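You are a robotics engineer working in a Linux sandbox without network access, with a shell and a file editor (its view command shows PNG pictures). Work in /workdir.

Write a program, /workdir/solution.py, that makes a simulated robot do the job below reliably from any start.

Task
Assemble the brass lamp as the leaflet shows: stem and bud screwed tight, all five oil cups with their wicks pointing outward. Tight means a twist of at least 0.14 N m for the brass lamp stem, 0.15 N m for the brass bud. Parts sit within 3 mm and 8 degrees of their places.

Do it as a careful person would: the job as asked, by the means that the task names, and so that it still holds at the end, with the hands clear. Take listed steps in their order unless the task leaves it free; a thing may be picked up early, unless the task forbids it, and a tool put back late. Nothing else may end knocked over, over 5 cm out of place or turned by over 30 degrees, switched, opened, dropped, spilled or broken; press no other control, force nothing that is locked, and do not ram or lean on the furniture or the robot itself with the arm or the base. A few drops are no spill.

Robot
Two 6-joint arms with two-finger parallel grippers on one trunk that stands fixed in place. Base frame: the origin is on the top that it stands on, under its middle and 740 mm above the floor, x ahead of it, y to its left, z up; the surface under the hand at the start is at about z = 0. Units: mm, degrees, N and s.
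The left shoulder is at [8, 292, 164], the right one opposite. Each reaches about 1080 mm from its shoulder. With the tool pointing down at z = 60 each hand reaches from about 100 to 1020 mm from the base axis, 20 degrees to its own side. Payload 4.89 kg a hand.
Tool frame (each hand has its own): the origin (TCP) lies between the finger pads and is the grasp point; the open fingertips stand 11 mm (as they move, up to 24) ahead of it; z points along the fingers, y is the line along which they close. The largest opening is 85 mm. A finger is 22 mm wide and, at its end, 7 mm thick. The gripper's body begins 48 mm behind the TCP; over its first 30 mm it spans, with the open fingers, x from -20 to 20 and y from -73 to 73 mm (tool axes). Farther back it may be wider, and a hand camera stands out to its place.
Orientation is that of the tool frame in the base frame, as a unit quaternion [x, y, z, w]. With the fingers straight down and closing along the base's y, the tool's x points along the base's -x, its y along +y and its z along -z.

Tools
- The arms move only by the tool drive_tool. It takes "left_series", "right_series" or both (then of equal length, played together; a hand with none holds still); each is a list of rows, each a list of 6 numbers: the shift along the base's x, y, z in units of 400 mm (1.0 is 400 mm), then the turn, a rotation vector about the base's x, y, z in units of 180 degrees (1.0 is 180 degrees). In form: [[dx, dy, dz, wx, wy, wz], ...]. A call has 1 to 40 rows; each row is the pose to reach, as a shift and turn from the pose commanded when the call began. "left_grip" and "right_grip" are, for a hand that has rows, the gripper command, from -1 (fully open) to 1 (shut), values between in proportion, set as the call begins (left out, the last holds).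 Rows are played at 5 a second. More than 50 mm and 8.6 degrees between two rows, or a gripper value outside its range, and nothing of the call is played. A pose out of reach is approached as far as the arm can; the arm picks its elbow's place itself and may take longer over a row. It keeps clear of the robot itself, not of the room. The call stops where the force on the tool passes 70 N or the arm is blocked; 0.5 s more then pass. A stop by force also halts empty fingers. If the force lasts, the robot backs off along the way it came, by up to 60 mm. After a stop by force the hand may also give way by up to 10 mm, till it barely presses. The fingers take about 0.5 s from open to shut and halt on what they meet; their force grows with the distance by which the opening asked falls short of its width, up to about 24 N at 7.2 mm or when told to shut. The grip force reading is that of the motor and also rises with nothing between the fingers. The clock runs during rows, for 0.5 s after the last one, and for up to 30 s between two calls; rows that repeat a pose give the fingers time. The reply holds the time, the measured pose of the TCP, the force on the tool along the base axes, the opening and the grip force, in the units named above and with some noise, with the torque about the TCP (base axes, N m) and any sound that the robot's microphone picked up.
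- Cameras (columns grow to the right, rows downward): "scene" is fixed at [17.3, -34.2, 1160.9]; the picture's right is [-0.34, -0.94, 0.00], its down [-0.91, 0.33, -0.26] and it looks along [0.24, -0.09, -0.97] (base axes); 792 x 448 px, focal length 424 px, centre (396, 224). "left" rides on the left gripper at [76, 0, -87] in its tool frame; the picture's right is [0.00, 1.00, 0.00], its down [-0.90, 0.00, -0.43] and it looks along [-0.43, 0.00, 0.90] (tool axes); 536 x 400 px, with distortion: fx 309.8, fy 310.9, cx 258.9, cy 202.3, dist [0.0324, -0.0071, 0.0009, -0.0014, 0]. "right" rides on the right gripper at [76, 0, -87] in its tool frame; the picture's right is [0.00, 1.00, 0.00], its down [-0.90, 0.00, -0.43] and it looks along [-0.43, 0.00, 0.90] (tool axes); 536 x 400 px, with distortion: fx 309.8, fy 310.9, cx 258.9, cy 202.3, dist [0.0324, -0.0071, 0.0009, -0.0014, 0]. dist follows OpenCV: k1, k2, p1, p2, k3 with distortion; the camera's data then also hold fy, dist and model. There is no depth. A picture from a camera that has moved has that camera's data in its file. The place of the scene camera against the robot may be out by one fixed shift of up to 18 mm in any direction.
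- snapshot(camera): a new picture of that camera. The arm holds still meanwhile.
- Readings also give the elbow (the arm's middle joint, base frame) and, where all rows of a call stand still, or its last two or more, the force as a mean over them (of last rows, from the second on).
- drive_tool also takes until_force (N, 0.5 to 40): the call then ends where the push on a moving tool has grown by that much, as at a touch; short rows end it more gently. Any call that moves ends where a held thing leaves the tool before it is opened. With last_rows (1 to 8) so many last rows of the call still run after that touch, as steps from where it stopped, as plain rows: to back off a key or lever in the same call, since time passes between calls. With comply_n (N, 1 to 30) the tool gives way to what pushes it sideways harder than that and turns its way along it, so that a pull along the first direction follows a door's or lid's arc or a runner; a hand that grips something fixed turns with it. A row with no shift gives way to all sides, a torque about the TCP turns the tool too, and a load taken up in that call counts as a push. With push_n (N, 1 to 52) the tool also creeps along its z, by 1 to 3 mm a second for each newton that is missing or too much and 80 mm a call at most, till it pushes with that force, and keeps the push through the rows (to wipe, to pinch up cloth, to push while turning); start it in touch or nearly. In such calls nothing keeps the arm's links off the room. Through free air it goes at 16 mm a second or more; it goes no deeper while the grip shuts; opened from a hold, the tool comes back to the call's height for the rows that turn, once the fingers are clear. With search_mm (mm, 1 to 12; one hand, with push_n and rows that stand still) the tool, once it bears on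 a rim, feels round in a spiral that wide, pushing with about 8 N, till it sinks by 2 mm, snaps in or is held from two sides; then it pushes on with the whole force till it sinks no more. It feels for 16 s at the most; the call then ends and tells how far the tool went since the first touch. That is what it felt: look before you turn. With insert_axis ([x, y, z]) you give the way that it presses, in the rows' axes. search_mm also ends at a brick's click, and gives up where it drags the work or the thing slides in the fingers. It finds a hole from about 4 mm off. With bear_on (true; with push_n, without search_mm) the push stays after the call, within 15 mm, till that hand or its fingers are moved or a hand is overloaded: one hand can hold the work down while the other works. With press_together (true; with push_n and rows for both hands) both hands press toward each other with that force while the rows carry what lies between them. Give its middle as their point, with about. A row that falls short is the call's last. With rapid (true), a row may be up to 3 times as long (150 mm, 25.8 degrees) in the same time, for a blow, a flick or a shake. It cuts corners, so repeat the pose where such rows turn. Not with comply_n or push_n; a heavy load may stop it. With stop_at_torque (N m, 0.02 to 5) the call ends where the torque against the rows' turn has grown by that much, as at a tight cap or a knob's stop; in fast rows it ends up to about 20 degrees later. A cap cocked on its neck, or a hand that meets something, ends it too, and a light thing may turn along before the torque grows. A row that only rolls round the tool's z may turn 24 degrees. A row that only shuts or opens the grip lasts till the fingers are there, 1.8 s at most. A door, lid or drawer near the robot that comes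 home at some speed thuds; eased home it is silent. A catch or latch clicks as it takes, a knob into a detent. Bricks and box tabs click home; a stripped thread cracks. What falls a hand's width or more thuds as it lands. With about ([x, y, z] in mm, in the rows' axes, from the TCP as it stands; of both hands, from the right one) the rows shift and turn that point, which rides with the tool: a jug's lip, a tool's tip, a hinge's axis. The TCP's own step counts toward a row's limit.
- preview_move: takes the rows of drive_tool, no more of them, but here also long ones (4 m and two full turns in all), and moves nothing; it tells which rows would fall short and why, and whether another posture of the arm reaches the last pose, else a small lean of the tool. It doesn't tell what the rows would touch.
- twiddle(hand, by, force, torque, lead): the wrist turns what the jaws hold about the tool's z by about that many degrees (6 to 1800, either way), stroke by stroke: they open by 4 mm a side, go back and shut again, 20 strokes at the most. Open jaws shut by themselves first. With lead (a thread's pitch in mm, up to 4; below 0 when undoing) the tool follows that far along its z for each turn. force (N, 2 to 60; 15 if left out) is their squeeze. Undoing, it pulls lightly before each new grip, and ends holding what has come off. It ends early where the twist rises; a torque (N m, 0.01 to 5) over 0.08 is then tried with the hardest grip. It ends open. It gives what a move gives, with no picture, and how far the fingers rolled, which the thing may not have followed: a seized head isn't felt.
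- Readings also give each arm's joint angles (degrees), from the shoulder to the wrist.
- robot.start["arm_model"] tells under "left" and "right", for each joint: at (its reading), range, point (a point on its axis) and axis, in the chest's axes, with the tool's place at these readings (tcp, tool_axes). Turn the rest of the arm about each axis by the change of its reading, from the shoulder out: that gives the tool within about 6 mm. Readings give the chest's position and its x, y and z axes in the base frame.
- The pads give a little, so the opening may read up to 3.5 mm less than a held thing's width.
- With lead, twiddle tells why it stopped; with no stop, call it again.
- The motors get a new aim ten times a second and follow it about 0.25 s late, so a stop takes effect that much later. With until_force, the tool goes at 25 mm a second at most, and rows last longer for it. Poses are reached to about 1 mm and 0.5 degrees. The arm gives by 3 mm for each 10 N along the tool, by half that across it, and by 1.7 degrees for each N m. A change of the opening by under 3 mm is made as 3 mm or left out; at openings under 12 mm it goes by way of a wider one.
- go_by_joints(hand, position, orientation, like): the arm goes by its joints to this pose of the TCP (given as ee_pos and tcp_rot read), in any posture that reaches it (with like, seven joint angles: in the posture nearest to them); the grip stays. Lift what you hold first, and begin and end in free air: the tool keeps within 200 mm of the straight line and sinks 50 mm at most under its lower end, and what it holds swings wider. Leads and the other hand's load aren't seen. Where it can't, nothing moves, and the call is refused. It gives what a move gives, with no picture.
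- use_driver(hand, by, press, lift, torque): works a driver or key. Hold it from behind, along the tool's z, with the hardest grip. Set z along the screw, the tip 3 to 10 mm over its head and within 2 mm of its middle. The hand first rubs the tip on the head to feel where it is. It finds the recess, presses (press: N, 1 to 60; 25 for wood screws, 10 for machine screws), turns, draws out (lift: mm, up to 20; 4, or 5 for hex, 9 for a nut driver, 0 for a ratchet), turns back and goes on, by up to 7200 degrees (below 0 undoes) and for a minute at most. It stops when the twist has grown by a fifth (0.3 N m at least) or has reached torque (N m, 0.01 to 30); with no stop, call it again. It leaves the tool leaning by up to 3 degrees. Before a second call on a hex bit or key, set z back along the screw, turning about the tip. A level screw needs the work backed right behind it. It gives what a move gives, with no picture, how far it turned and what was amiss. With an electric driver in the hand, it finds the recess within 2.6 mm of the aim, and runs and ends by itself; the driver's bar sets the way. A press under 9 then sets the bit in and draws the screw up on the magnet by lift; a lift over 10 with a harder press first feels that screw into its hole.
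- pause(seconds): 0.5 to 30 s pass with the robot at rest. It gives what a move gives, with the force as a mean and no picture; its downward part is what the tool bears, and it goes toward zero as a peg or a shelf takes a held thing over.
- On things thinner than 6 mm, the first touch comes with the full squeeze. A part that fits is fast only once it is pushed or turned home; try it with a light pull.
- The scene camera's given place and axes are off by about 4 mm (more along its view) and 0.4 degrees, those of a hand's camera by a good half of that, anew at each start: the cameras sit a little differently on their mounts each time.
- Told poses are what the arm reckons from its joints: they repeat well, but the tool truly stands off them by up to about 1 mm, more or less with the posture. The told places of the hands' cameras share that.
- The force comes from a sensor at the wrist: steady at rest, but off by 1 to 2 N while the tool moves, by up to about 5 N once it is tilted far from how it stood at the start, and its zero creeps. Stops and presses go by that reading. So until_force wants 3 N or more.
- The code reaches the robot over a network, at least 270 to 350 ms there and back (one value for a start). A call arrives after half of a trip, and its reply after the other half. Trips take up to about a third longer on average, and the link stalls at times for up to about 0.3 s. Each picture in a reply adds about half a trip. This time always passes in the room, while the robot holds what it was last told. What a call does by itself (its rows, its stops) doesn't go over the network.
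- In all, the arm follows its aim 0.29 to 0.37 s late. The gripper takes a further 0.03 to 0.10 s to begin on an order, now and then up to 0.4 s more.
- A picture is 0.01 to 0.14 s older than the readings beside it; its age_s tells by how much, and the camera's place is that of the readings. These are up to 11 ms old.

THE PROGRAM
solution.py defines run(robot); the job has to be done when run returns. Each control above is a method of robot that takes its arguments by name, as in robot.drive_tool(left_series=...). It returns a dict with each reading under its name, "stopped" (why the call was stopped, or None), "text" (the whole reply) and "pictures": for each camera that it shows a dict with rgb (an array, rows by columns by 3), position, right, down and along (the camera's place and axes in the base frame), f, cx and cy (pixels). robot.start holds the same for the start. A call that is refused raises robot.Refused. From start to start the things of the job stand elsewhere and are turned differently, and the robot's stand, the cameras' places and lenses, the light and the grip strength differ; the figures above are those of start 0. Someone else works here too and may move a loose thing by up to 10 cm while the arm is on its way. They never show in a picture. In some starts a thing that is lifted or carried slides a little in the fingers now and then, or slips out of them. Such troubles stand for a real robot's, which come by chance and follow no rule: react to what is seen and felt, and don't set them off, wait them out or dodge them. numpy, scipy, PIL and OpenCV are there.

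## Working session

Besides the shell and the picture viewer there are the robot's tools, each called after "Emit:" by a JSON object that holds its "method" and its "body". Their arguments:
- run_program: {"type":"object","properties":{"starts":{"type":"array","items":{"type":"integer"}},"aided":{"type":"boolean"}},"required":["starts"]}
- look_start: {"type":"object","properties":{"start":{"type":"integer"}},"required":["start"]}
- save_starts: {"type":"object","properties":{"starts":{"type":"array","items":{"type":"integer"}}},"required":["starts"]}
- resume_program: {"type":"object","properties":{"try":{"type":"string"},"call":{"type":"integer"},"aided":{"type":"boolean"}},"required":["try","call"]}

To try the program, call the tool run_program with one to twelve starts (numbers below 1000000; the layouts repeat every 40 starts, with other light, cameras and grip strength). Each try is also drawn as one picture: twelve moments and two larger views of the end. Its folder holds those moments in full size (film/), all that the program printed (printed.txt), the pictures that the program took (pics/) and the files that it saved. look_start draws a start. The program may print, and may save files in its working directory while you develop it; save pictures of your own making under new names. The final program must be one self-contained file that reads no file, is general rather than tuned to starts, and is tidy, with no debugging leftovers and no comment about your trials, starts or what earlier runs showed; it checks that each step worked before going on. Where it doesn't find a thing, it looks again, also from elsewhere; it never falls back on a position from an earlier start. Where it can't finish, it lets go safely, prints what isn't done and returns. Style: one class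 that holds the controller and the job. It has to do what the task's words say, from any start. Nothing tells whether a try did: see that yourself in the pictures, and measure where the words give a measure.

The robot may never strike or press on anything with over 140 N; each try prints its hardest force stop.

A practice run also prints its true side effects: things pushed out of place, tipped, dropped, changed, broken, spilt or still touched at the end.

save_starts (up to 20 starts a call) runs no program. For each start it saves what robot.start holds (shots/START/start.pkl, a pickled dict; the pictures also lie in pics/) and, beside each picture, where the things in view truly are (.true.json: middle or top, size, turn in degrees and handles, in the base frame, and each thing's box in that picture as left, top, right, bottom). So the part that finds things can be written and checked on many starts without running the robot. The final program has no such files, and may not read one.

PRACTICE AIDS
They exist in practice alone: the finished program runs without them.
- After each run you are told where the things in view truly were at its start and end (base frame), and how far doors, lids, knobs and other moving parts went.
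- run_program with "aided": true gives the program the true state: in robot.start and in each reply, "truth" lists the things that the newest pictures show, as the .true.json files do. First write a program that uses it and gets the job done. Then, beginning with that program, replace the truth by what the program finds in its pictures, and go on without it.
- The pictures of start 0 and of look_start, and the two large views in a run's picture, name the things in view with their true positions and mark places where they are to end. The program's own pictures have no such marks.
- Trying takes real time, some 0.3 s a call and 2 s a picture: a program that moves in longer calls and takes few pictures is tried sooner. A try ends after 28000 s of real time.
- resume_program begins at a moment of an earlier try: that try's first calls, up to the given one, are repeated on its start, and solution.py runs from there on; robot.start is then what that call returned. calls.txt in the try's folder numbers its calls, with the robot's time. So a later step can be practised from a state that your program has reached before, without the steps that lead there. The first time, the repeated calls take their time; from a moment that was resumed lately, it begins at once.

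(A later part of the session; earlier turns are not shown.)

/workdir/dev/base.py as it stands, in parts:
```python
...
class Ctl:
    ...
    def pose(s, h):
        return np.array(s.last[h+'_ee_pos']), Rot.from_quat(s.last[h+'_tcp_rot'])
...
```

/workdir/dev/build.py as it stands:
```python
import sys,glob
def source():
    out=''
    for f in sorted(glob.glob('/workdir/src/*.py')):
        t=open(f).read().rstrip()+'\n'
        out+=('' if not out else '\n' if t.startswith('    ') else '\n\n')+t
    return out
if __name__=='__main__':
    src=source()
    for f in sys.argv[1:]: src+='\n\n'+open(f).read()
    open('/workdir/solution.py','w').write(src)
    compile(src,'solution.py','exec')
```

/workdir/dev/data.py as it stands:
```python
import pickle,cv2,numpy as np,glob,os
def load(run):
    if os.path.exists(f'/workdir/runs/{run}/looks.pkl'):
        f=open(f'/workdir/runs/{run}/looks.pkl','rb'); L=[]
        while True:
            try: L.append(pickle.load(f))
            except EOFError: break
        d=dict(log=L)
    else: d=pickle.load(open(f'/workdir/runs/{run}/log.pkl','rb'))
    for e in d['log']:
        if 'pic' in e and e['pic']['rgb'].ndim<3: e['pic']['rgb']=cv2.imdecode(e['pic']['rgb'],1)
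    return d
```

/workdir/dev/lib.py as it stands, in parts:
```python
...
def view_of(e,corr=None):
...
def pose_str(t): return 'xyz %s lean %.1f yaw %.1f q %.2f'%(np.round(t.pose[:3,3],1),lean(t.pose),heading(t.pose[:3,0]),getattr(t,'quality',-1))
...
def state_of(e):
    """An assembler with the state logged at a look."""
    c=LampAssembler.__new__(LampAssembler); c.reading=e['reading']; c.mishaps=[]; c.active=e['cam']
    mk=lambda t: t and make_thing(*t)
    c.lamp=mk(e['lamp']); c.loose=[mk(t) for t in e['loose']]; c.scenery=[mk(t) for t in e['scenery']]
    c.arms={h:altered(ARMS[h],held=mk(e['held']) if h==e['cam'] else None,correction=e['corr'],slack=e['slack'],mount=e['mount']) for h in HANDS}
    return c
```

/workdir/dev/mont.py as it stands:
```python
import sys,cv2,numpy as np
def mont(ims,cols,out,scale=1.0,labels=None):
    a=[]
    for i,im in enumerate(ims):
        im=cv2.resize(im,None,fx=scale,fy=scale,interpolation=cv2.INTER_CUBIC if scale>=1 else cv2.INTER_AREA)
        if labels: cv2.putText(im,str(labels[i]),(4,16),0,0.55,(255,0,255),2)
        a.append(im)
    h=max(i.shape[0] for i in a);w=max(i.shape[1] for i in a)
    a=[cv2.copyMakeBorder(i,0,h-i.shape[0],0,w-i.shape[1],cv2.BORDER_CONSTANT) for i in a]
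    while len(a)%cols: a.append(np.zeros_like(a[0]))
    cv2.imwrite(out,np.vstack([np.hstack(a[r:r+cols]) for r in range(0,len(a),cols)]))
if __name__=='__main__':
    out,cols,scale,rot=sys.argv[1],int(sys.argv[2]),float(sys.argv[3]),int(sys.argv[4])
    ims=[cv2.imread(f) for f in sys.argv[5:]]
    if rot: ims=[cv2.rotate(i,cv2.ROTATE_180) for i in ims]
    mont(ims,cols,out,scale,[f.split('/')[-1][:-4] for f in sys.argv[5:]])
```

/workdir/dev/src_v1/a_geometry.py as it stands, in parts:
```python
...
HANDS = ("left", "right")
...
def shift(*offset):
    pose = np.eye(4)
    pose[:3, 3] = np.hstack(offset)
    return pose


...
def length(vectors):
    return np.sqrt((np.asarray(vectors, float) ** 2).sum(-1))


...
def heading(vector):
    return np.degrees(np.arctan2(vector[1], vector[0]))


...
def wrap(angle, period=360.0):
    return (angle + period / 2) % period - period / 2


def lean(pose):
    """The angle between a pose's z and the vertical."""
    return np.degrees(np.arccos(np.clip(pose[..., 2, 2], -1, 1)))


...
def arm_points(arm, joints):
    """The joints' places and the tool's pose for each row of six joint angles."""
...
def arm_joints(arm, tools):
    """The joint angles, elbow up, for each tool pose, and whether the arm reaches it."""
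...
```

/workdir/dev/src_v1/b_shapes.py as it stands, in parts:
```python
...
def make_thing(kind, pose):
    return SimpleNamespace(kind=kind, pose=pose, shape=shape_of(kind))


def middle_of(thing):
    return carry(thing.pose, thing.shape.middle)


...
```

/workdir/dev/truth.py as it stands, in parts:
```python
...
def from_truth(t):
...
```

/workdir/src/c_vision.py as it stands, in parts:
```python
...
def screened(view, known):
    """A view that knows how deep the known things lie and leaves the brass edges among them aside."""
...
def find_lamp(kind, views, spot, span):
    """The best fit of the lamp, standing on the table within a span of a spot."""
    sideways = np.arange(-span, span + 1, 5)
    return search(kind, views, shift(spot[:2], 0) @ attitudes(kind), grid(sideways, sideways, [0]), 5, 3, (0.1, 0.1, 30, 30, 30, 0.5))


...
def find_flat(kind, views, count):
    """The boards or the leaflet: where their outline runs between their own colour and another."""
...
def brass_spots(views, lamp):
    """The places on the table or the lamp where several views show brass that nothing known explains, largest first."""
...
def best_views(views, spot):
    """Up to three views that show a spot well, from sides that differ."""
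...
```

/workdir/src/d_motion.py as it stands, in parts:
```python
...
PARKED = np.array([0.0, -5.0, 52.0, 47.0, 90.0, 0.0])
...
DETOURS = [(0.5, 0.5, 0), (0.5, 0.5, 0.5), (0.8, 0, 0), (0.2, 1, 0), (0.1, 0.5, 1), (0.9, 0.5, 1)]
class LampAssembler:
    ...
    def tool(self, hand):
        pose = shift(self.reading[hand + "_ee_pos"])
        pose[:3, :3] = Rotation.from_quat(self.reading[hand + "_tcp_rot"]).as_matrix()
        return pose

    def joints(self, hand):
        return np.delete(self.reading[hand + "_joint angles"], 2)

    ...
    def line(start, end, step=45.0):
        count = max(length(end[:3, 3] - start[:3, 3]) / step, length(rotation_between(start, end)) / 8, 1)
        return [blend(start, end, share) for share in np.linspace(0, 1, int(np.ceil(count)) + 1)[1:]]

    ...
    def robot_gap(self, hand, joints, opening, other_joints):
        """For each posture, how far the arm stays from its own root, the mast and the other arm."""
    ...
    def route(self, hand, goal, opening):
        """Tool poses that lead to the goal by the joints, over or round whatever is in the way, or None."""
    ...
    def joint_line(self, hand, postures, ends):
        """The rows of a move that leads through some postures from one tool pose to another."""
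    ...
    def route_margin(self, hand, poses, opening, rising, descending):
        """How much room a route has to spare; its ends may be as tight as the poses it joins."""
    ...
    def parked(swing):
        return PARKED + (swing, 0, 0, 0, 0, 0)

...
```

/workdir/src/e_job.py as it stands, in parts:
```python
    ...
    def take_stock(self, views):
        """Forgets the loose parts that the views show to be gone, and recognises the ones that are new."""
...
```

```bash
cd /workdir && cat dev/lib.py dev/trace.py dev/brief.py dev/plantest.py; ls runs dev
```

```text
import os; os.environ['OMP_NUM_THREADS']=os.environ['OPENBLAS_NUM_THREADS']='1'
import sys,glob,time,pickle
sys.path.insert(0,'/workdir/dev')
import build; open('/tmp/lamp_src.py','w').write(build.source()); exec(compile(build.source(),'/tmp/lamp_src.py','exec'))
from data import load
from mont import mont
exec(open('/workdir/dev/truth.py').read().split('class Dev')[0])
np.set_printoptions(precision=2,suppress=True,linewidth=170)
def tool_of(e):
    r=e['reading'];h=e['cam']; p=shift(r[h+'_ee_pos']); p[:3,:3]=Rotation.from_quat(r[h+'_tcp_rot']).as_matrix(); return p
ARMS={h:SimpleNamespace(side=-np.sign(y),base=np.array([60.1,y,163.9])) for h,y in(('left',420),('right',-420))}
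def view_of(e,corr=None):
    v=make_view(e['pic'],camera_pose(e['pic'])@(np.eye(4) if corr is None else corr),3 if corr is None else 0.5); v.raw=e['pic']['rgb']
    tool=camera_pose(e['pic'])@invert(e['mount']); v.tool=tool
    links=list(MAST)
    for h in HANDS:
        l=arm_links(arm_points(ARMS[h],np.delete(e['reading'][h+'_joint angles'],2)))
        links+=l[:6] if h==e['cam'] else l
    hide(v,[carry(tool,b) for b in finger_blocks(e['reading'][e['cam']+'_opening'])]+[np.vstack([a+r*BALL,b+r*BALL]) for a,b,r in links])
    return v
def truths(e,kind): return [from_truth(t) for t in e['truth'] if t['name'].endswith(kind) and 'foot_top_z' in t]
def overlay(v,things,others=(),half=None,out=420,centre=None):
    c,d=project(v,middle_of(things[0]) if centre is None else centre)
    half=half or things[0].shape.size*1.15
    s=out/2/(half*v.lens[0,0]/d)
    M=np.array([[s,0,out/2-s*c[0]],[0,s,out/2-s*c[1]]])
    im=cv2.warpAffine(np.clip(v.rgb[...,::-1],0,255).astype(np.uint8),M,(out,out),flags=cv2.INTER_CUBIC)
    hid=cv2.warpAffine(v.hidden,M,(out,out)); im[hid>0]=im[hid>0]*0.7+np.array([60,0,0])
    for t in things:
        E=visible_edges(v,t); o=E[:,-1]
        p=project(v,carry(t.pose,E[:,:3]))[0]*s+M[:,2]
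        for q,k in zip(p,o): cv2.circle(im,tuple(np.round(q*16).astype(int)),16,(255,0,0) if k else (0,0,255),-1,cv2.LINE_AA,4)
    return im
def pose_str(t): return 'xyz %s lean %.1f yaw %.1f q %.2f'%(np.round(t.pose[:3,3],1),lean(t.pose),heading(t.pose[:3,0]),getattr(t,'quality',-1))
def rectify(v,origin,right,ur,vr,s=12,grid=5,up=Z):
    u=np.arange(ur[0],ur[1],1/s); w=np.arange(vr[1],vr[0],-1/s)
    P=np.asarray(origin,float)+u[None,:,None]*right+w[:,None,None]*up
    px=project(v,P)[0].astype(np.float32)
    im=cv2.remap(np.clip(v.rgb[...,::-1],0,255).astype(np.uint8),px,None,cv2.INTER_CUBIC)
    for a in range(int(np.ceil(ur[0]/grid))*grid,int(ur[1])+1,grid):
        x=int((a-ur[0])*s); cv2.putText(im,str(a),(x-6,12),0,0.4,(200,0,0),1)
        for b in range(int(np.ceil(vr[0]/grid))*grid,int(vr[1])+1,grid):
            y=int((vr[1]-b)*s); cv2.circle(im,(x,y),1,(255,0,0),-1)
    for b in range(int(np.ceil(vr[0]/grid))*grid,int(vr[1])+1,grid): cv2.putText(im,str(b),(0,int((vr[1]-b)*s)+4),0,0.4,(200,0,0),1)
    return im
def state_of(e):
    """An assembler with the state logged at a look."""
    c=LampAssembler.__new__(LampAssembler); c.reading=e['reading']; c.mishaps=[]; c.active=e['cam']
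    mk=lambda t: t and make_thing(*t)
    c.lamp=mk(e['lamp']); c.loose=[mk(t) for t in e['loose']]; c.scenery=[mk(t) for t in e['scenery']]
    c.arms={h:altered(ARMS[h],held=mk(e['held']) if h==e['cam'] else None,correction=e['corr'],slack=e['slack'],mount=e['mount']) for h in HANDS}
    return c
import pickle, time, resource, traceback
np.set_printoptions(precision=1, suppress=True, linewidth=200)
TR = SimpleNamespace(file=None, depth=0, c=None, truth=[], log=[], drop=None)
def _desc(x):
    if isinstance(x, SimpleNamespace):
        if hasattr(x, 'shape') and hasattr(x, 'kind'):
            k = x.kind if isinstance(x.kind, str) else 'lamp%d' % len(x.kind)
            return '%s%s lean %.1f yaw %.1f' % (k, x.pose[:3, 3], lean(x.pose), heading(x.pose[:3, 0])) + (' q %.2f e %.0f' % (x.quality, x.evidence) if hasattr(x, 'quality') else '') + _vs(x)
        if hasattr(x, 'grip'): return 'plan(%s sw%d cost %.0f pitch %d w%d op%d %s)' % (x.hand, x.swing, x.cost, x.grip.pitch, x.grip.width, x.grip.opening, getattr(x.seats_for, '__name__', ''))
        if hasattr(x, 'aside'): return 'socket %d aside %.1f above %.1f turned %.1f' % (x.socket, x.aside, x.above, x.turned)
        if hasattr(x, 'lens'): return 'view'
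    if isinstance(x, np.ndarray): return 'pose%s tilt %.0f' % (x[:3, 3], lean(x @ DOWN)) if x.shape == (4, 4) else str(x)
    if isinstance(x, list): return '[%d]' % len(x)
    if isinstance(x, float): return '%.1f' % x
    if isinstance(x, tuple) and x and isinstance(x[0], tuple): return 'lamp%d' % len(x)
    if isinstance(x, tuple): return '(' + ','.join(map(_desc, x)) + ')'
    return getattr(x, '__name__', str(x))
def _vs(x):
    k = x.kind if isinstance(x.kind, str) else 'foot'
    c = [t for t in TR.truth if t['name'].endswith(k) and 'foot_top_z' in t]
    if not c or k in ('leaflet', 'board') or x.pose[2, 2] < -0.5 and length(x.pose[:2, 3]) < 60: return ''
    t = min(c, key=lambda t: length(np.subtract(t['centre'], middle_of(x))))
    if t['tilt'] > 8: return ' <truth %s tilt %d>' % (t['centre'], t['tilt'])
    p = shift(t['centre'][0], t['centre'][1], t['foot_top_z'][0]) @ turn(Z, t['yaw']-90) @ shift({'cup': -4.5, 'bracket': -6.4}.get(k, 0), 0, 0)
    return ' <err %s%s>' % (x.pose[:3, 3]-p[:3, 3], ' %.0f' % wrap(heading(x.pose[:3, 0])-heading(p[:3, 0]), x.shape.spin) if k in SPINS else '')
def _say(text):
    TR.file.write('%4.0f %4.0f %s%s\n' % (TR.c.reading['time'] if TR.c else 0, time.process_time(), ' '*TR.depth, text)); TR.file.flush()
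def _wrap(owner, name, enter=False, args=True, quiet=False, extra=None):
    f = owner[name] if isinstance(owner, dict) else getattr(owner, name)
    @functools.wraps(f)
    def g(*a, **k):
        shown = ', '.join(_desc(x) for x in a if not isinstance(x, LampAssembler)) if args else ''
        if enter: _say('> %s %s' % (name, shown))
        TR.depth += enter
        try: r = f(*a, **k)
        finally: TR.depth -= enter
        if not (quiet and r): _say('%s %s= %s%s' % (name, '' if enter else '(%s) ' % shown, _desc(r), ' ' + extra(*a) if extra else ''))
        return r
    if isinstance(owner, dict): owner[name] = g
    else: setattr(owner, name, g)
def _state(c, hand, *_):
    r = c.reading
    return '| %s F %s op %.1f %s' % (r[hand+'_ee_pos'], r[hand+'_contact_force'], c.opening(hand), (r['stopped'] or '')[-50:]) + ''.join(' ' + l for l in r['text'].split('\n') if 'sound' in l or 'heard' in l or 'rolled' in l)
for _n in ('survey', 'track_held', 'calibrate', 'find', 'examine', 'bring', 'pick', 'put_on_lamp', 'put_down', 'screw', 'mount', 'inspect', 'take_stock', 'insert', 'reach_for', 'drag'):
    if hasattr(LampAssembler, _n): _wrap(LampAssembler, _n, enter=True)
for _n in ('plan', 'misfit', 'sight_seat', 'choose_seat'): _wrap(LampAssembler, _n, args=False)
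for _n in ('twiddle', 'set_jaws'): _wrap(LampAssembler, _n, extra=_state)
for _n in ('play', 'travel'): _wrap(LampAssembler, _n, quiet=True, extra=_state)
_wrap(LampAssembler, 'route', quiet=True)
for _n in ('recognise', 'track', 'find_lamp'): _wrap(globals(), _n, args=False)
_look, _init, _fit = LampAssembler.look, LampAssembler.__init__, fit
def fit(*a, **k):
    r = _fit(*a, **k)
    if sys._getframe(1).f_code.co_name in ('reach_for', 'calibrate', 'find_flat', 'track_held'): _say('fit = ' + _desc(r) + (' mount %s %s' % (r.mount_error[:3, 3], rotation_between(np.eye(4), r.mount_error)*10) if len(a) > 5 else ''))
    return r
import sys
class _Robot:
    def __init__(s, robot): s.r = robot
    def __getattr__(s, n): return getattr(s.r, n)
    def snapshot(s, **k):
        r = s.r.snapshot(**k); TR.truth = r.get('truth', []); TR.last = r['pictures'][k['camera']]; return r
def _look2(c, hand):
    v = _look(c, hand); p = dict(TR.last); p['rgb'] = cv2.imencode('.png', p['rgb'])[1]; arm = c.arms[hand]
    bare = lambda t: t and (t.kind, t.pose)
    pickle.dump(dict(cam=hand, tag=sys._getframe(1).f_code.co_name, pic=p, truth=TR.truth, reading={k: x for k, x in c.reading.items() if k not in ('truth', 'pictures')}, mount=arm.mount, corr=arm.correction, slack=arm.slack,
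                     lamp=bare(c.lamp), loose=[bare(t) for t in c.loose], scenery=[bare(t) for t in c.scenery], held=bare(arm.held)), TR.pics); TR.pics.flush()
    _say('look #%d %s %s' % (TR.count, hand, _desc(v.tool))); TR.count += 1
    return v
def _init2(c, robot):
    TR.file, TR.pics, TR.count = open('trace.txt', 'w'), open('looks.pkl', 'wb'), 0
    _init(c, _Robot(robot)); TR.c = c
LampAssembler.look, LampAssembler.__init__ = _look2, _init2
_run = run
def run(robot):
    try: _run(robot)
    except Exception: _say(traceback.format_exc()); raise
    finally: print('cpu %.0f s, %.0f MB, %d looks' % (time.process_time(), resource.getrusage(0).ru_maxrss/1e3, TR.count))
import sys,re
f=sys.argv[1]; a=float(sys.argv[2]) if len(sys.argv)>2 else 0; b=float(sys.argv[3]) if len(sys.argv)>3 else 1e9
if not f.endswith('.txt'): f='/workdir/runs/%s/trace.txt'%f
skip=re.compile(r"look #|recognise|track \(|find_lamp|> (find|examine|bring|pick|reach_for|insert|put_on|take_stock|screw|mount|put_down|calib|survey)|take_stock =|bring =| find =|set_jaws|choose_seat \(\) = pose|sight_seat \(\) = pose|reach_for = True|pick = True|fit =|route \(|put_on_lamp = True|twiddle .*False|put_down =|calibrate = True|survey = True")
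out=[];touch=[];fails=0
for l in open(f):
    w=l.split()
    try: t=float(w[0])
    except: print(l.rstrip()[:150]); continue
    if not a<=t<=b or skip.search(l): continue
    if w[2]=='play' and 'row\'s line' in l:
        touch.append(re.search(r'\| \[.*?, .*?, (.*?)\]',l).group(1)); continue
    if w[2] in('play','travel'):
        fails+=1
        if fails>2: continue
    elif fails:
        if fails>2: print('   ... %d failed moves'%fails)
        fails=0
    s=' '.join([w[0]]+w[2:]).replace('[ ','[').replace(' () =',':').replace('lean ','L').replace(' yaw ',' Y')
    if touch: s+='  touch '+' '.join(touch[:6])+(' ..%d'%len(touch) if len(touch)>6 else ''); touch=[]
    if w[2]=='twiddle': s='%s twiddle %s'%(w[0],w[-1])
    print(s[:130])
exec(open('/workdir/dev/lib.py').read())
import resource
LAY=pickle.load(open('/workdir/dev/layouts.pkl','rb'))
rng=np.random.default_rng(int(sys.argv[2]) if len(sys.argv)>2 else 0)
def world(s):
    st=pickle.load(open(f'/workdir/shots/{s}/start.pkl','rb'))
    c=LampAssembler(SimpleNamespace(start=st))
    T=[(t,from_truth(t)) for t in LAY[s]]
    c.scenery=[u for t,u in T if u.kind in('board','leaflet')]
    c.lamp=[u for t,u in T if isinstance(u.kind,tuple)][0]
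    for t,u in T:
        if u.kind=='cup' and t['tilt']>5:
            for _ in range(200):
                P=turn(Z,rng.uniform(0,360))@turn(Y,47)@turn(Z,rng.uniform(0,360))@shift(0,0,-14.6)
                P[2,3]-=carry(P,u.shape.points)[:,2].min(); u.pose=shift(t['centre'][:2],0)@P
                if min(thing_distance(b,carry(u.pose,u.shape.points)).min() for b in c.scenery)>0: break
    c.loose=[u for t,u in T if u.kind in PARTS]
    return c
if __name__=='__main__':
  W={s:world(s) for s in eval(sys.argv[1])}; out={s:[] for s in W}
  for step,kind in enumerate(PARTS):
    for s,c in W.items():
        parts=sorted([p for p in c.loose if p.kind==kind],key=lambda p:length(middle_of(p)-c.lamp.pose[:3,3]))
        if not parts: continue
        p=parts[0]; t0=time.time(); pl=c.plan(p,c.lamp_seats,limit=120); note=''
        if not pl or pl.cost>70:
            note=' DIRECT %s'%(pl and round(pl.cost)); pl=c.plan(p,c.table_seats,limit=pl.cost-50 if pl else np.inf) or pl
        dt=time.time()-t0
        if not pl: print(s,kind,np.round(middle_of(p)),'lean %.0f'%lean(p.pose),'NO PLAN',note,'%.1fs'%dt,flush=True)
        elif pl.cost>28 or note or dt>2: print(s,kind,np.round(middle_of(p)),'lean %.0f'%lean(p.pose),pl.hand,'sw',pl.swing,'cost %.0f pitch %d tilt %.0f w %d op %d'%(pl.cost,pl.grip.pitch,lean(p.pose@pl.grip.pose@DOWN),pl.grip.width,pl.grip.opening),pl.seats_for.__name__,note,'%.1fs'%dt,flush=True)
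        c.loose=[q for q in c.loose if q is not p]
        c.lamp=make_thing(c.lamp.kind+((kind,max(step-3,0)),),shift(c.lamp.pose[:3,3])@turn(Z,180))
        if pl: c.active=pl.hand
  print(resource.getrusage(0).ru_maxrss/1e3,'MB')
dev:
an1.py
base.py
brief.py
brief.sh
build.py
bundle.py
c1.py
c2.py
c3.py
cams.pkl
data.py
e1.py
e2.py
e3.py
e4.py
e5.py
e6.py
fake.py
geo.py
kin.py
layouts.pkl
lib.py
mont.py
old_shapes.py
plantest.py
src_v0
src_v1
trace.py
truth.py
x1.py

runs:
002_start1
004_start0
005_start0
006_start0
007_start0
008_start0
009_start0
010_start0
011_start0
012_start10
012_start17
012_start2
012_start8
013_start28
013_start9
014_start28
015_start28
016_start28
017_start9
018_start22
018_start28
018_start3
018_start9
019_start22
019_start28
019_start3
019_start9
```

```bash
cd /workdir && sed -i 's/c.mishaps=\[\]; c.active=e\[.cam.\]/c.mishaps=[]; c.active=e["cam"]; c.swing=0/; s/altered(ARMS\[h\],held=mk(e\[.held.\]) if h==e\[.cam.\] else None,/altered(ARMS[h],grip=None,gripped=mk(e["held"]) if h==e["cam"] else None,held=mk(e["held"]) if h==e["cam"] else None,/' dev/lib.py && tail -7 dev/lib.py && cat dev/fake.py dev/build.py; cat /tmp/t1.py /tmp/t2.py /tmp/t6.py
```

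```text
def state_of(e):
    """An assembler with the state logged at a look."""
    c=LampAssembler.__new__(LampAssembler); c.reading=e['reading']; c.mishaps=[]; c.active=e["cam"]; c.swing=0
    mk=lambda t: t and make_thing(*t)
    c.lamp=mk(e['lamp']); c.loose=[mk(t) for t in e['loose']]; c.scenery=[mk(t) for t in e['scenery']]
    c.arms={h:altered(ARMS[h],grip=None,gripped=mk(e["held"]) if h==e["cam"] else None,held=mk(e["held"]) if h==e["cam"] else None,correction=e['corr'],slack=e['slack'],mount=e['mount']) for h in HANDS}
    return c
# kinematic stand-in with no pictures: checks the looks of the survey and their coverage
exec(open('/workdir/dev/plantest.py').read().split("if __name__")[0])
class Fake:
    def __init__(s, n):
        s.start=pickle.load(open(f'/workdir/shots/{n}/start.pkl','rb')); s.r={k:v for k,v in s.start.items() if k!='pictures'}; s.c=LampAssembler(s); s.rows=0
    def drive_tool(s, **k):
        for h in HANDS:
            if h+'_series' in k:
                T=s.c.tool(h); rows=np.array(k[h+'_series']); assert len(rows)<=40; s.rows+=len(rows)+4
                P=[shift(T[:3,3]+r[:3]*400)@turn(r[3:],180)@shift(-T[:3,3])@T for r in rows]
                for a,b in zip([T]+P,P): assert length((a-b)[:3,3])<=50 and length(rotation_between(a,b))<=8.6
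                j=arm_joints(s.c.arms[h],P[-1])[0][0]
                s.r=dict(s.r,stopped=None); s.r[h+'_ee_pos']=P[-1][:3,3]; s.r[h+'_tcp_rot']=Rotation.from_matrix(P[-1][:3,:3]).as_quat(); s.r[h+'_joint angles']=np.insert(j,2,0)
        return s.r
    def snapshot(s, camera):
        C=s.c.tool(camera)@s.c.arms[camera].mount
        print(camera,s.c.tool(camera)[:3,3],'bearing %.0f dip %.0f'%(heading(C[:3,2]),lean(C)-90),s.c.joints(camera),s.rows/5)
        return dict(pictures={camera:dict(s.start['pictures'][camera],position=C[:3,3],right=C[:3,0],down=C[:3,1],along=C[:3,2])})
if __name__=='__main__':
    f=Fake(int(sys.argv[1])); c=f.c
    for hand in HANDS: c.slide(hand, shift(0, 0, max(400 - c.tool(hand)[2, 3], 0)) @ c.tool(hand), 45)
    V=[view for spot in OVERVIEW for view in c.look_round(spot, 500, 2, (72,60))]
    ys=np.arange(640,-641,-20); xs=np.arange(700,-101,-40)
    cnt=sum(shows(v,grid(xs,ys,[20])).astype(int) for v in V).reshape(len(xs),-1)
    for x,row in zip(xs,cnt): print('%4d'%x,''.join(' 1'[n] if n<2 else str(n) for n in row))
import sys,glob
def source():
    out=''
    for f in sorted(glob.glob('/workdir/src/*.py')):
        t=open(f).read().rstrip()+'\n'
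        out+=('' if not out else '\n' if t.startswith('    ') else '\n\n')+t
    return out
if __name__=='__main__':
    src=source()
    for f in sys.argv[1:]: src+='\n\n'+open(f).read()
    open('/workdir/solution.py','w').write(src)
    compile(src,'solution.py','exec')
exec(open('/workdir/dev/lib.py').read())
L=load('019_start3')['log']; c=state_of(L[29])
print(c.joints('left'),c.joints('right'))
j0=c.joints('left'); j1=c.parked(0); j1[5]=np.clip(j0[5],-100,100)
J=np.linspace(j0,j1,12)
print(c.robot_gap('left',J,85,c.joints('right')))
print(c.room_gap('left',J,85))
print(arm_joints(c.arms['left'],arm_points(c.arms['left'],J).tool)[1])
at=arm_points(c.arms['left'],J); print(at.elbow[::3], at.tool[::3,:3,3])
for m in MAST: print(np.min([capsule_distance(np.linspace(s,e,9,axis=1),*m).min(1)-r for s,e,r in arm_links(at)[2:]],0))
L=load('019_start9')['log']; c=state_of(L[-1])
for t in c.loose+c.scenery: print(t.kind,pose_str(t))
print([ (t['name'],t['centre'],t.get('tilt')) for t in L[-1]['truth']])
exec(open('/workdir/dev/lib.py').read())
for run in ('019_start3','019_start22','019_start9'):
    L=load(run)['log']
    for i,e in enumerate(L):
        if not e['held']: continue
        kind=e['held'][0]
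        if e['tag']=='bring': nominal=e['held'][1]
        v=view_of(e,e['corr']); v=screened(v,[make_thing(*e['lamp'])]); v.pose=invert(v.tool)@v.pose
        nom=make_thing(kind,nominal); ray=unit(middle_of(nom)-v.pose[:3,3]); side=np.cross(Y,ray)
        ts=[t for t in e['truth'] if t['name'].endswith(kind) and 'foot_top_z' in t]
        t=min(ts,key=lambda t: length(np.subtract(t['centre'],carry(v.tool,middle_of(nom)))))
        c0=shift({'cup':4.5,'bracket':6.4}.get(kind,0),0,nom.shape.middle[2])[:3,3]
        d=carry(invert(v.tool),t['centre'])-carry(nominal,c0)
        s='%s #%d %-7s true(ray,side,y) %5.1f %4.1f %4.1f tilt %2d/%2.0f'%(run[-2:],i,kind,d@ray,d@side,d[1],t['tilt'],lean(v.tool@nominal)) if kind!='bracket' else '%s #%d bracket %40s'%(run[-2:],i,'')
        for doubt in ((0.3,0.3,0.3,0.15,0.15,0.15),IN_HAND):
            f=fit(nom,[v],doubt,expected=nominal); d=middle_of(f)-middle_of(nom)
            s+=' | %5.1f %4.1f %4.1f rot %4.1f q %.2f e %3.0f'%(d@ray,d@side,d[1],rotation_between(nominal,f.pose)[1],f.quality,f.evidence)
        print(s)
import os; os.environ['OMP_NUM_THREADS']=os.environ['OPENBLAS_NUM_THREADS']='1'
exec(open('/workdir/dev/lib.py').read())
import resource
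C=pickle.load(open('/workdir/dev/cams.pkl','rb')); print(list(C))
H={'stem':85,'bracket':37,'bud':32,'cup':37}
for run,key in (('013_start9','start9'),):
    L=load(run)['log']; kind=None
    for i,e in enumerate(L):
        if e['tag'].startswith('held-'): kind=e['tag'][5:]
        if not (e['tag'].startswith('held-') or e['tag'] in('hover','above','in')): continue
        v=view_of(e,C.get((key,e['cam'])))
        T=[from_truth(t) for t in e['truth'] if 'foot_top_z' in t and 'brass' in t['name']]
        me=min((t for t in T if t.kind==kind),key=lambda t:length(middle_of(t)-v.tool[:3,3]),default=None)
        if me is None: continue
        others=[t for t in T if t is not me and t.pose[2,3]+t.shape.middle[2]>14]
        s=screened(v,others); s.pose=invert(v.tool)@s.pose
        best=min((invert(shift(0,0,H[kind])@turn(Z,a)@DOWN) for a in range(0,360,2 if kind=='bracket' else 180)),key=lambda p:length(rotation_between(v.tool@p,me.pose)))
        t0=time.time(); f=track(make_thing(kind,best),[s],(2,8,6,4,0.6,5))
        W=v.tool@f.pose
        print(run[4:],i,e['tag'],'in hand d',np.round(f.pose[:3,3]-best[:3,3],1),'rot',np.round(rotation_between(best,f.pose),1),'| vs truth',np.round(W[:3,3]-me.pose[:3,3],1),'yaw %.1f lean %.1f q %.2f e %.0f %.1fs'%(wrap(heading(W[:3,0])-heading(me.pose[:3,0]),f.shape.spin or 1e-3),lean(W),f.quality,f.evidence,time.time()-t0),flush=True)
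print(resource.getrusage(0).ru_maxrss/1e3)
```

```bash
cd /workdir && time python3 dev/plantest.py "range(0,40)" 2>&1 | tail -60
```

```text
9 cup [ 260. -163.   13.] lean 47 right sw 0 cost 43 pitch 30 tilt 20 w 51 op 66 lamp_seats  0.2s
11 cup [ 296. -166.   14.] lean 47 left sw 0 cost 47 pitch -30 tilt 22 w 42 op 58 lamp_seats  1.7s
12 cup [ 339. -181.   13.] lean 47 left sw 0 cost 32 pitch 30 tilt 19 w 42 op 58 lamp_seats  0.7s
14 cup [130. -23.  17.] lean 0 left sw 0 cost 50 pitch -30 tilt 30 w 42 op 51 lamp_seats  5.0s
15 cup [ 301. -176.   13.] lean 47 NO PLAN  DIRECT None 1.3s
17 cup [ 323. -150.   13.] lean 47 left sw 0 cost 39 pitch -30 tilt 25 w 42 op 51 lamp_seats  1.0s
24 cup [ 365. -223.   14.] lean 47 NO PLAN  DIRECT None 2.8s
32 cup [356. -71.  14.] lean 47 right sw 0 cost 53 pitch -45 tilt 17 w 51 op 66 lamp_seats  0.4s
7 cup [ 331. -172.   13.] lean 47 NO PLAN  DIRECT None 1.0s
17 cup [ 164. -259.   13.] lean 47 left sw 0 cost 35 pitch 15 tilt 33 w 42 op 58 lamp_seats  0.7s
22 cup [  55. -238.   17.] lean 0 left sw 1 cost 33 pitch 0 tilt 0 w 42 op 58 lamp_seats  2.4s
23 cup [394. -63.  14.] lean 47 left sw 0 cost 32 pitch -45 tilt 12 w 42 op 58 lamp_seats  0.4s
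25 cup [ 166. -256.   14.] lean 47 left sw 1 cost 72 pitch 30 tilt 20 w 42 op 58 lamp_seats  DIRECT 72 0.2s
26 cup [ 309. -167.   14.] lean 47 left sw 0 cost 38 pitch 30 tilt 23 w 42 op 51 lamp_seats  0.4s
27 cup [ 424. -161.   14.] lean 47 left sw 0 cost 33 pitch 45 tilt 12 w 51 op 66 lamp_seats  0.1s
37 cup [ 86. -25.  17.] lean 0 left sw 0 cost 73 pitch -30 tilt 30 w 42 op 58 lamp_seats  DIRECT 73 7.3s
3 cup [ 168. -261.   17.] lean 0 right sw 0 cost 30 pitch 45 tilt 45 w 51 op 66 lamp_seats  2.1s
5 cup [ 157. -140.   13.] lean 47 right sw 0 cost 36 pitch 45 tilt 6 w 51 op 66 lamp_seats  0.1s
8 cup [ 163. -331.   14.] lean 47 NO PLAN  DIRECT None 0.7s
24 cup [ 170. -351.   17.] lean 0 left sw 0 cost 63 pitch -15 tilt 15 w 51 op 66 lamp_seats  2.5s
30 cup [ 169. -116.   14.] lean 47 right sw 0 cost 44 pitch -45 tilt 14 w 42 op 58 lamp_seats  0.7s
32 cup [ 497. -247.   14.] lean 47 right sw 0 cost 36 pitch -15 tilt 34 w 42 op 58 lamp_seats  0.1s
36 cup [ 376. -288.   14.] lean 47 NO PLAN  DIRECT None 2.5s
38 cup [108. -38.  17.] lean 0 right sw 0 cost 38 pitch -15 tilt 15 w 51 op 66 lamp_seats  3.7s
10 cup [ 486. -362.   14.] lean 47 right sw 0 cost 36 pitch 45 tilt 21 w 42 op 58 lamp_seats  0.6s
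11 cup [ 502. -324.   14.] lean 47 right sw 0 cost 54 pitch 60 tilt 19 w 42 op 51 lamp_seats  0.3s
12 cup [ 216. -502.   14.] lean 47 right sw 0 cost 53 pitch 45 tilt 19 w 42 op 58 lamp_seats  0.3s
14 cup [  78. -270.   17.] lean 0 right sw 0 cost 34 pitch 30 tilt 30 w 42 op 58 lamp_seats  2.1s
18 cup [ 493. -292.   13.] lean 47 left sw 0 cost 52 pitch -45 tilt 15 w 42 op 58 table_seats  DIRECT None 2.0s
21 cup [ 205. -214.   14.] lean 47 right sw 0 cost 50 pitch 30 tilt 21 w 42 op 51 lamp_seats  0.8s
22 cup [ 180. -473.   13.] lean 47 NO PLAN  DIRECT None 0.9s
23 cup [ 457. -307.   14.] lean 47 NO PLAN  DIRECT None 1.7s
24 cup [ 502. -442.   14.] lean 47 right sw 0 cost 34 pitch -15 tilt 33 w 42 op 58 lamp_seats  0.0s
28 cup [ 160. -517.   14.] lean 47 right sw 1 cost 101 pitch 90 tilt 44 w 42 op 51 lamp_seats  DIRECT 101 1.0s
38 cup [ 161. -288.   14.] lean 47 left sw 1 cost 88 pitch 30 tilt 22 w 51 op 60 lamp_seats  DIRECT 88 0.4s
39 cup [ 491. -365.   14.] lean 47 NO PLAN  DIRECT None 2.1s
2 cup [ 296. -454.   13.] lean 47 NO PLAN  DIRECT None 0.5s
8 cup [ 330. -469.   13.] lean 47 right sw 0 cost 31 pitch -15 tilt 32 w 51 op 66 lamp_seats  0.1s
16 cup [ 498. -362.   13.] lean 47 right sw 0 cost 32 pitch 45 tilt 6 w 51 op 66 lamp_seats  0.1s
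17 cup [ 161. -355.   14.] lean 47 left sw 0 cost 81 pitch 15 tilt 32 w 42 op 51 lamp_seats  DIRECT 81 0.9s
18 cup [ 390. -460.   14.] lean 47 right sw 0 cost 45 pitch -15 tilt 33 w 42 op 51 lamp_seats  0.1s
20 cup [ 175. -363.   13.] lean 47 left sw 0 cost 200 pitch -60 tilt 14 w 51 op 60 table_seats  DIRECT None 0.7s
23 cup [ 272. -339.   13.] lean 47 left sw 0 cost 39 pitch -30 tilt 22 w 42 op 58 lamp_seats  0.4s
28 cup [ 305. -560.   13.] lean 47 right sw 0 cost 32 pitch 45 tilt 17 w 42 op 58 table_seats  DIRECT None 0.5s
29 cup [ 419. -406.   13.] lean 47 right sw 0 cost 41 pitch -30 tilt 21 w 51 op 66 lamp_seats  0.2s
31 cup [  52. -269.   17.] lean 0 left sw 1 cost 36 pitch -15 tilt 15 w 42 op 58 lamp_seats  2.3s
33 cup [ 494. -292.   13.] lean 47 right sw 0 cost 62 pitch -15 tilt 32 w 51 op 66 lamp_seats  0.5s
35 cup [ 495. -386.   13.] lean 47 NO PLAN  DIRECT None 1.0s
36 cup [ 504. -387.   14.] lean 47 left sw 0 cost 53 pitch -30 tilt 24 w 51 op 60 lamp_seats  0.3s
37 cup [  58. -265.   17.] lean 0 right sw 0 cost 54 pitch 30 tilt 30 w 51 op 66 lamp_seats  3.3s
449.804 MB
real	1m36.067s
user	1m35.317s
sys	0m0.517s
```

```bash
cd /workdir && cat > /tmp/t7.py <<'EOF'
exec(open('/workdir/dev/lib.py').read())
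import resource
L=load('019_start3')['log']; c=state_of(L[29])
j=c.parked(0); j[5]=np.clip(c.joints('left')[5],-100,100)
t=time.time(); r=c.route('left',arm_points(c.arms['left'],j).tool[0],85); print('route',r and len(r),time.time()-t)
# survey vision on logged views
for run in ('019_start3','019_start9','019_start22','019_start28'):
    L=load(run)['log']; c=state_of(L[-1]); 
    corr={h:next(e['corr'] for e in L[::-1] if e['cam']==h) for h in HANDS}
    V=[screened(view_of(e),[]) for e in L[:6]]
    t=time.time()
    lamps=[find_lamp((("foot",0),),best_views(V,s),s,50) for s in brass_spots(V,None)[:1]]
    print(run,pose_str(lamps[0]),'%.1fs'%(time.time()-t))
    for v,e in zip(V,L): v.pose=v.tool@e['mount']@corr[e['cam']]; v.slack=1.2
    c.lamp=make_thing(lamps[0].kind,next(e['lamp'] for e in L[15:])[1]); c.loose=[]
    c.scenery=find_flat('board',V,2)+find_flat('leaflet',V,1)
    T=[from_truth(t) for e in L[:6] for t in e['truth']]; T=[t for t in T if t]
    for s in c.scenery:
        u=min((t for t in T if t.kind==s.kind),key=lambda t:length(t.pose[:3,3]-s.pose[:3,3]),default=None)
        if u: print('  ',s.kind,np.round(s.pose[:3,3]-u.pose[:3,3],1),'%.1f'%wrap(heading(s.pose[:3,0])-heading(u.pose[:3,0]),180))
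    c.take_stock(V)
    for s in c.loose:
        u=min((t for t in T if t.kind==s.kind),key=lambda t:length(middle_of(t)-middle_of(s)))
        print('  ',s.kind,np.round(middle_of(s)-middle_of(u),1),'lean %.0f'%lean(s.pose))
    print('   %.1fs'%(time.time()-t),resource.getrusage(0).ru_maxrss/1e3)
EOF
python3 /tmp/t7.py
```

```text
route None 0.2723376750946045
019_start3 xyz [280.8 -50.    0.2] lean 0.0 yaw -1.3 q 0.33 1.1s
   board [ 0.5 -1.1 -0.1] 0.1
   board [ 0.  -0.5 -0.3] 0.3
   leaflet [ 3.3 -1.6  0.1] -0.1
   bracket [-1.1 -0.6 -0.9] lean 0
   cup [ 0.3 -1.4 -0.7] lean 4
   cup [ 2.6 -0.6 -4. ] lean 4
   cup [ 0.9 -1.2 -2.3] lean 0
   cup [ 0.4 -1.4 -1.5] lean 4
   cup [-0.8 -1.2 -2.4] lean 7
   stem [-0.1 -1.1 -0.6] lean 0
   bud [-0.3 -0.9 -3.2] lean 0
   33.8s 419.584
019_start9 xyz [289.  -12.5  -0.1] lean 0.0 yaw -2.0 q 0.37 0.9s
   board [-1.5  1.1 -0.4] 0.3
   board [-0.5  0.8 -0.3] -0.1
   leaflet [ 0.9 -0.3  0.1] -0.2
   bracket [-2.9  1.7 -6.6] lean 6
   cup [-1.2  2.3 -2. ] lean 9
   cup [ 0.3  1.2 -3.7] lean 0
   cup [-1.2  0.7 -4. ] lean 0
   cup [-3.5  0.2 -5. ] lean 10
   cup [ 1.   0.4 -6.9] lean 45
   stem [-1.5  0.7 -1. ] lean 0
   bud [-2.   0.6 -2.5] lean 0
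   26.6s 419.968
019_start22 xyz [ 268.3 -149.5    0. ] lean 0.0 yaw -1.4 q 0.38 0.9s
   board [ 0.5  0.3 -0.2] 0.3
   board [ 0.8  0.4 -0.3] 0.1
   leaflet [ 3.3 -0.2  0.1] -0.1
   bracket [-0.7 -0.4 -5.7] lean 173
   cup [-3.7 -5.  -9.2] lean 0
   cup [ 1.5 -0.2 -1.5] lean 7
   cup [ 1.3 -1.2 -3.4] lean 0
   cup [ 0.5 -0.8 -2.9] lean 0
   cup [-4.1 -4.6 -6.8] lean 47
   stem [ 0.1  0.2 -1.7] lean 0
   bud [ 0.5  0.5 -3. ] lean 0
   25.7s 462.164
019_start28 xyz [ 322.  -156.1   -0. ] lean 0.0 yaw 2.8 q 0.41 0.9s
   board [ 1.2 -0.3 -0.2] 0.1
   board [ 0.4 -0.4 -0.2] -0.2
   leaflet [ 3.8 -1.   0.1] 0.1
   bracket [ 0.2 -0.8 -0.9] lean 0
   cup [ 2.9 -1.1 -3.6] lean 0
   cup [ 0.7 -0.3 -1.2] lean 0
   cup [ -4.5  -5.4 -11.5] lean 0
   cup [ 1.  -0.3 -5.8] lean 47
   stem [ 0.4 -1.3 -0.9] lean 0
   cup [-1.7 -3.9 -4.6] lean 46
   bud [ 0.7 -1.1 -2.4] lean 0
   25.0s 462.164
```

```bash
cd /workdir && python3 /tmp/t1.py 2>&1 | head -30; python3 dev/brief.py 019_start3 | sed -n 1,200p | grep -n "" | sed -n 30,60p
```

```text
[ 61.3  44.   52.4 107.5 109.4  59.7] [  0.   -5.   51.9  46.9  90.  -99.9]
[ 82.12  16.92  -3.    35.05 102.47 171.22 191.27 184.86 180.44 178.15 178.02 178.58]
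[103.9 103.9 103.9 103.9 103.9 103.9 103.9 103.9 103.9 103.9 103.9 103.9]
[ True  True  True  True  True  True  True  True  True  True  True  True]
[[195.74 157.68 469.62]
 [209.44 262.99 529.58]
 [168.39 354.83 569.73]
 [ 87.17 407.53 587.91]] [[ 410.15 -331.03  221.19]
 [ 532.78 -151.14  359.51]
 [ 557.54   47.41  477.89]
 [ 490.69  213.77  569.35]]
[239.16 243.76 232.81 220.5  209.31 199.49 191.27 184.86 180.44 178.15 178.07 180.19]
[217.49 227.42 233.61 222.35 212.15 203.09 195.26 188.73 183.57 179.82 178.02 178.58]
[ 86.15 116.62 143.87 167.6  187.58 203.65 198.4  192.58 188.93 187.58 188.59 191.9 ]
[478.48 466.51 456.36 448.07 441.52 436.48 425.66 403.91 383.72 364.38 345.23 325.68]
bud xyz [481.4 -92.5  11.5] lean 87.2 yaw -69.9 q -1.00
cup xyz [455.2  42.3  -0.5] lean 0.0 yaw -105.4 q -1.00
cup xyz [ 127.1 -109.7   -0.8] lean 4.0 yaw 93.4 q -1.00
cup xyz [ 327.3 -291.3    7.2] lean 0.0 yaw -177.6 q -1.00
cup xyz [ 264.1 -176.5   -0.1] lean 46.4 yaw 134.8 q -1.00
cup xyz [ 442.8 -126.3    0.8] lean 47.2 yaw -61.1 q -1.00
board xyz [ 326.3 -311.7   -0.1] lean 0.1 yaw 3.3 q -1.00
board xyz [328.1 217.9  -0.1] lean 0.1 yaw 3.9 q -1.00
leaflet xyz [504.7   6.1   0.1] lean 0.1 yaw -0.1 q -1.00
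[('brass lamp foot', [293.0, -16.0, 24.0], 0), ('five-armed brass bracket', [287.0, -16.0, 134.0], 0), ('brass oil cup', [262.0, -164.0, 9.0], 47), ('brass oil cup', [127.0, -107.0, 15.0], 0), ('brass oil cup', [324.0, -293.0, 24.0], 0), ('brass oil cup', [454.0, 38.0, 15.0], 0), ('brass oil cup', [449.0, -139.0, 9.0], 47), ('brass lamp stem', [293.0, -16.0, 96.0], 0), ('brass bud', [459.0, -97.0, 13.0], 88), ('brass lamp leaflet', [604.0, 7.0, 133.0], 0), ('oil cup board', [330.0, -313.0, 10.0], 0), ('stem board', [330.0, 218.0, 16.0], 0)]
30:864 insert = True  touch 187.0 188.4 183.8
31:876 examine = bud[282. -49.2 151.4] L0.0 Y4.6 <err [1. -0.2 -0.6]>
32:876 misfit: socket 0 aside 0.3 above 4.4 turned 0.1
33:876 plan: plan(left sw0 cost 0 pitch 0 w26 op44 )
34:994 twiddle 545.0
35:1006 twiddle 1.0
36:1010 screw = True
37:1016 examine = bud[281.9 -48.7 147.6] L0.0 Y-0.8 <err [0.9 0.3 0.6]>
38:1016 misfit: socket 0 aside 0.8 above 0.4 turned 0.1
39:1016 mount = True
40:1027 examine = cup[425.8 -146.6 0.3] L0.0 Y-148.0 <err [1. -0. 0.3] 0>
41:1027 misfit: socket 4 aside 106.1 above -129.8 turned 110.7
42:1027 plan: plan(left sw0 cost 2 pitch 0 w42 op58 lamp_seats)
43:1062 insert = True  touch 163.9
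44:1072 examine = cup[213.5 -47.8 129.8] L0.0 Y178.1 <err [0. 0.3 -0.2] 0>
45:1072 misfit: socket 2 aside 0.2 above -0.3 turned 0.7
46:1072 mount = True
47:1093 examine = cup[168.4 -261.4 -0.2] L0.0 Y91.1 <err [0.4 0.1 -0.2] 0>
48:1093 misfit: socket 3 aside 173.5 above -130.2 turned 159.8
49:1093 plan: plan(left sw0 cost 23 pitch -30 w51 op66 lamp_seats)
50:1190 insert = False  touch 171.4 171.2 171.4 171.4 171.1 171.4 ..16
51:1255 insert = False  touch 171.5 171.2 171.3 171.5 171.3 171.2 ..16
52:1320 insert = False  touch 171.3 171.4 171.4 171.3 171.3 171.2 ..16
53:1385 insert = False  touch 171.2 171.3 171.4 171.3 171.4 171.2 ..16
54:1387 put_on_lamp = False
55:1407 examine = cup[412.6 4.1 0.2] L0.0 Y136.1 <err [0.4 0.2 0.2] 0>  touch 30.2
56:1407 misfit: socket 0 aside 76.1 above -130.4 turned 101.5
57:1407 plan: plan(left sw0 cost 0 pitch 0 w42 op58 lamp_seats)
58:1441 insert = True  touch 163.1
59:1451 examine = cup[261.5 16.2 129.9] L0.0 Y107.2 <err [0.2 0.5 -0.1] 0>
60:1451 misfit: socket 1 aside 0.5 above -0.7 turned 0.5
```

```bash
cd /workdir && cat > /tmp/t8.py <<'EOF'
exec(open('/workdir/dev/lib.py').read())
L=load('019_start3')['log']; c=state_of(L[29])
for sw in (0,):
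  j=c.parked(sw); j[5]=np.clip(c.joints('left')[5],-100,100)
  hand='left';goal=arm_points(c.arms['left'],j).tool[0];opening=85
  self=c
  arm, start = self.arms[hand], self.tool(hand)
  print(start[:3,3],goal[:3,3], c.robot_gap(hand,c.joints(hand),85,c.joints('right')))
  heights = [0] + [height for height in (150, 210, 270, 340, 430, 540) if height > min(start[2, 3], goal[2, 3]) + 20]
  for (swung, moved, drawn_in), height in itertools.product(DETOURS, heights):
    ends = [shift(0, 0, max(height - pose[2, 3], 0)) @ pose for pose in (start, goal)]
    rise = self.line(start, ends[0]) if height > start[2, 3] else []
    descent = self.line(ends[1], goal) if height > goal[2, 3] else []
    (first, last), reached = arm_joints(arm, ends)
    middle = first + (last - first) * (swung, moved, moved, moved, moved, 0.5)
    middle[1:5] += drawn_in * (PARKED - middle)[1:5]
    poses = rise + self.joint_line(hand, [first, middle, last], ends) + descent
    J=arm_joints(arm,np.array(poses))[0]
    print((swung,moved,drawn_in),height,reached,round(self.route_margin(hand, [start] + poses, opening, len(rise), len(descent))), np.round(c.robot_gap(hand,J,85,c.joints('right'))[::3]))
at=arm_points(c.arms['right'],c.joints('right')); print(at.tool[0,:3,3],at.elbow,at.wrist,at.flange)
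EOF
python3 /tmp/t8.py
```

```text
[ 410.7 -330.3  221.3] [409.75 286.   612.63] [82.12]
(0.5, 0.5, 0) 0 [ True  True] -44 [ 47.  -0.  59. 168. 188. 180. 178.]
(0.5, 0.5, 0) 270 [ True  True] -69 [ 60. -27.   7. 108. 194. 183. 178.]
(0.5, 0.5, 0) 340 [ True  True] -105 [ 47. -49.  -3.  92. 186. 183. 178.]Traceback (most recent call last):
  File "/tmp/t8.py", line 19, in <module>
    print((swung,moved,drawn_in),height,reached,round(self.route_margin(hand, [start] + poses, opening, len(rise), len(descent))), np.round(c.robot_gap(hand,J,85,c.joints('right'))[::3]))
                                                ~~~~~^^^^^^^^^^^^^^^^^^^^^^^^^^^^^^^^^^^^^^^^^^^^^^^^^^^^^^^^^^^^^^^^^^^^^^^^^^^^
OverflowError: cannot convert float infinity to integer
```

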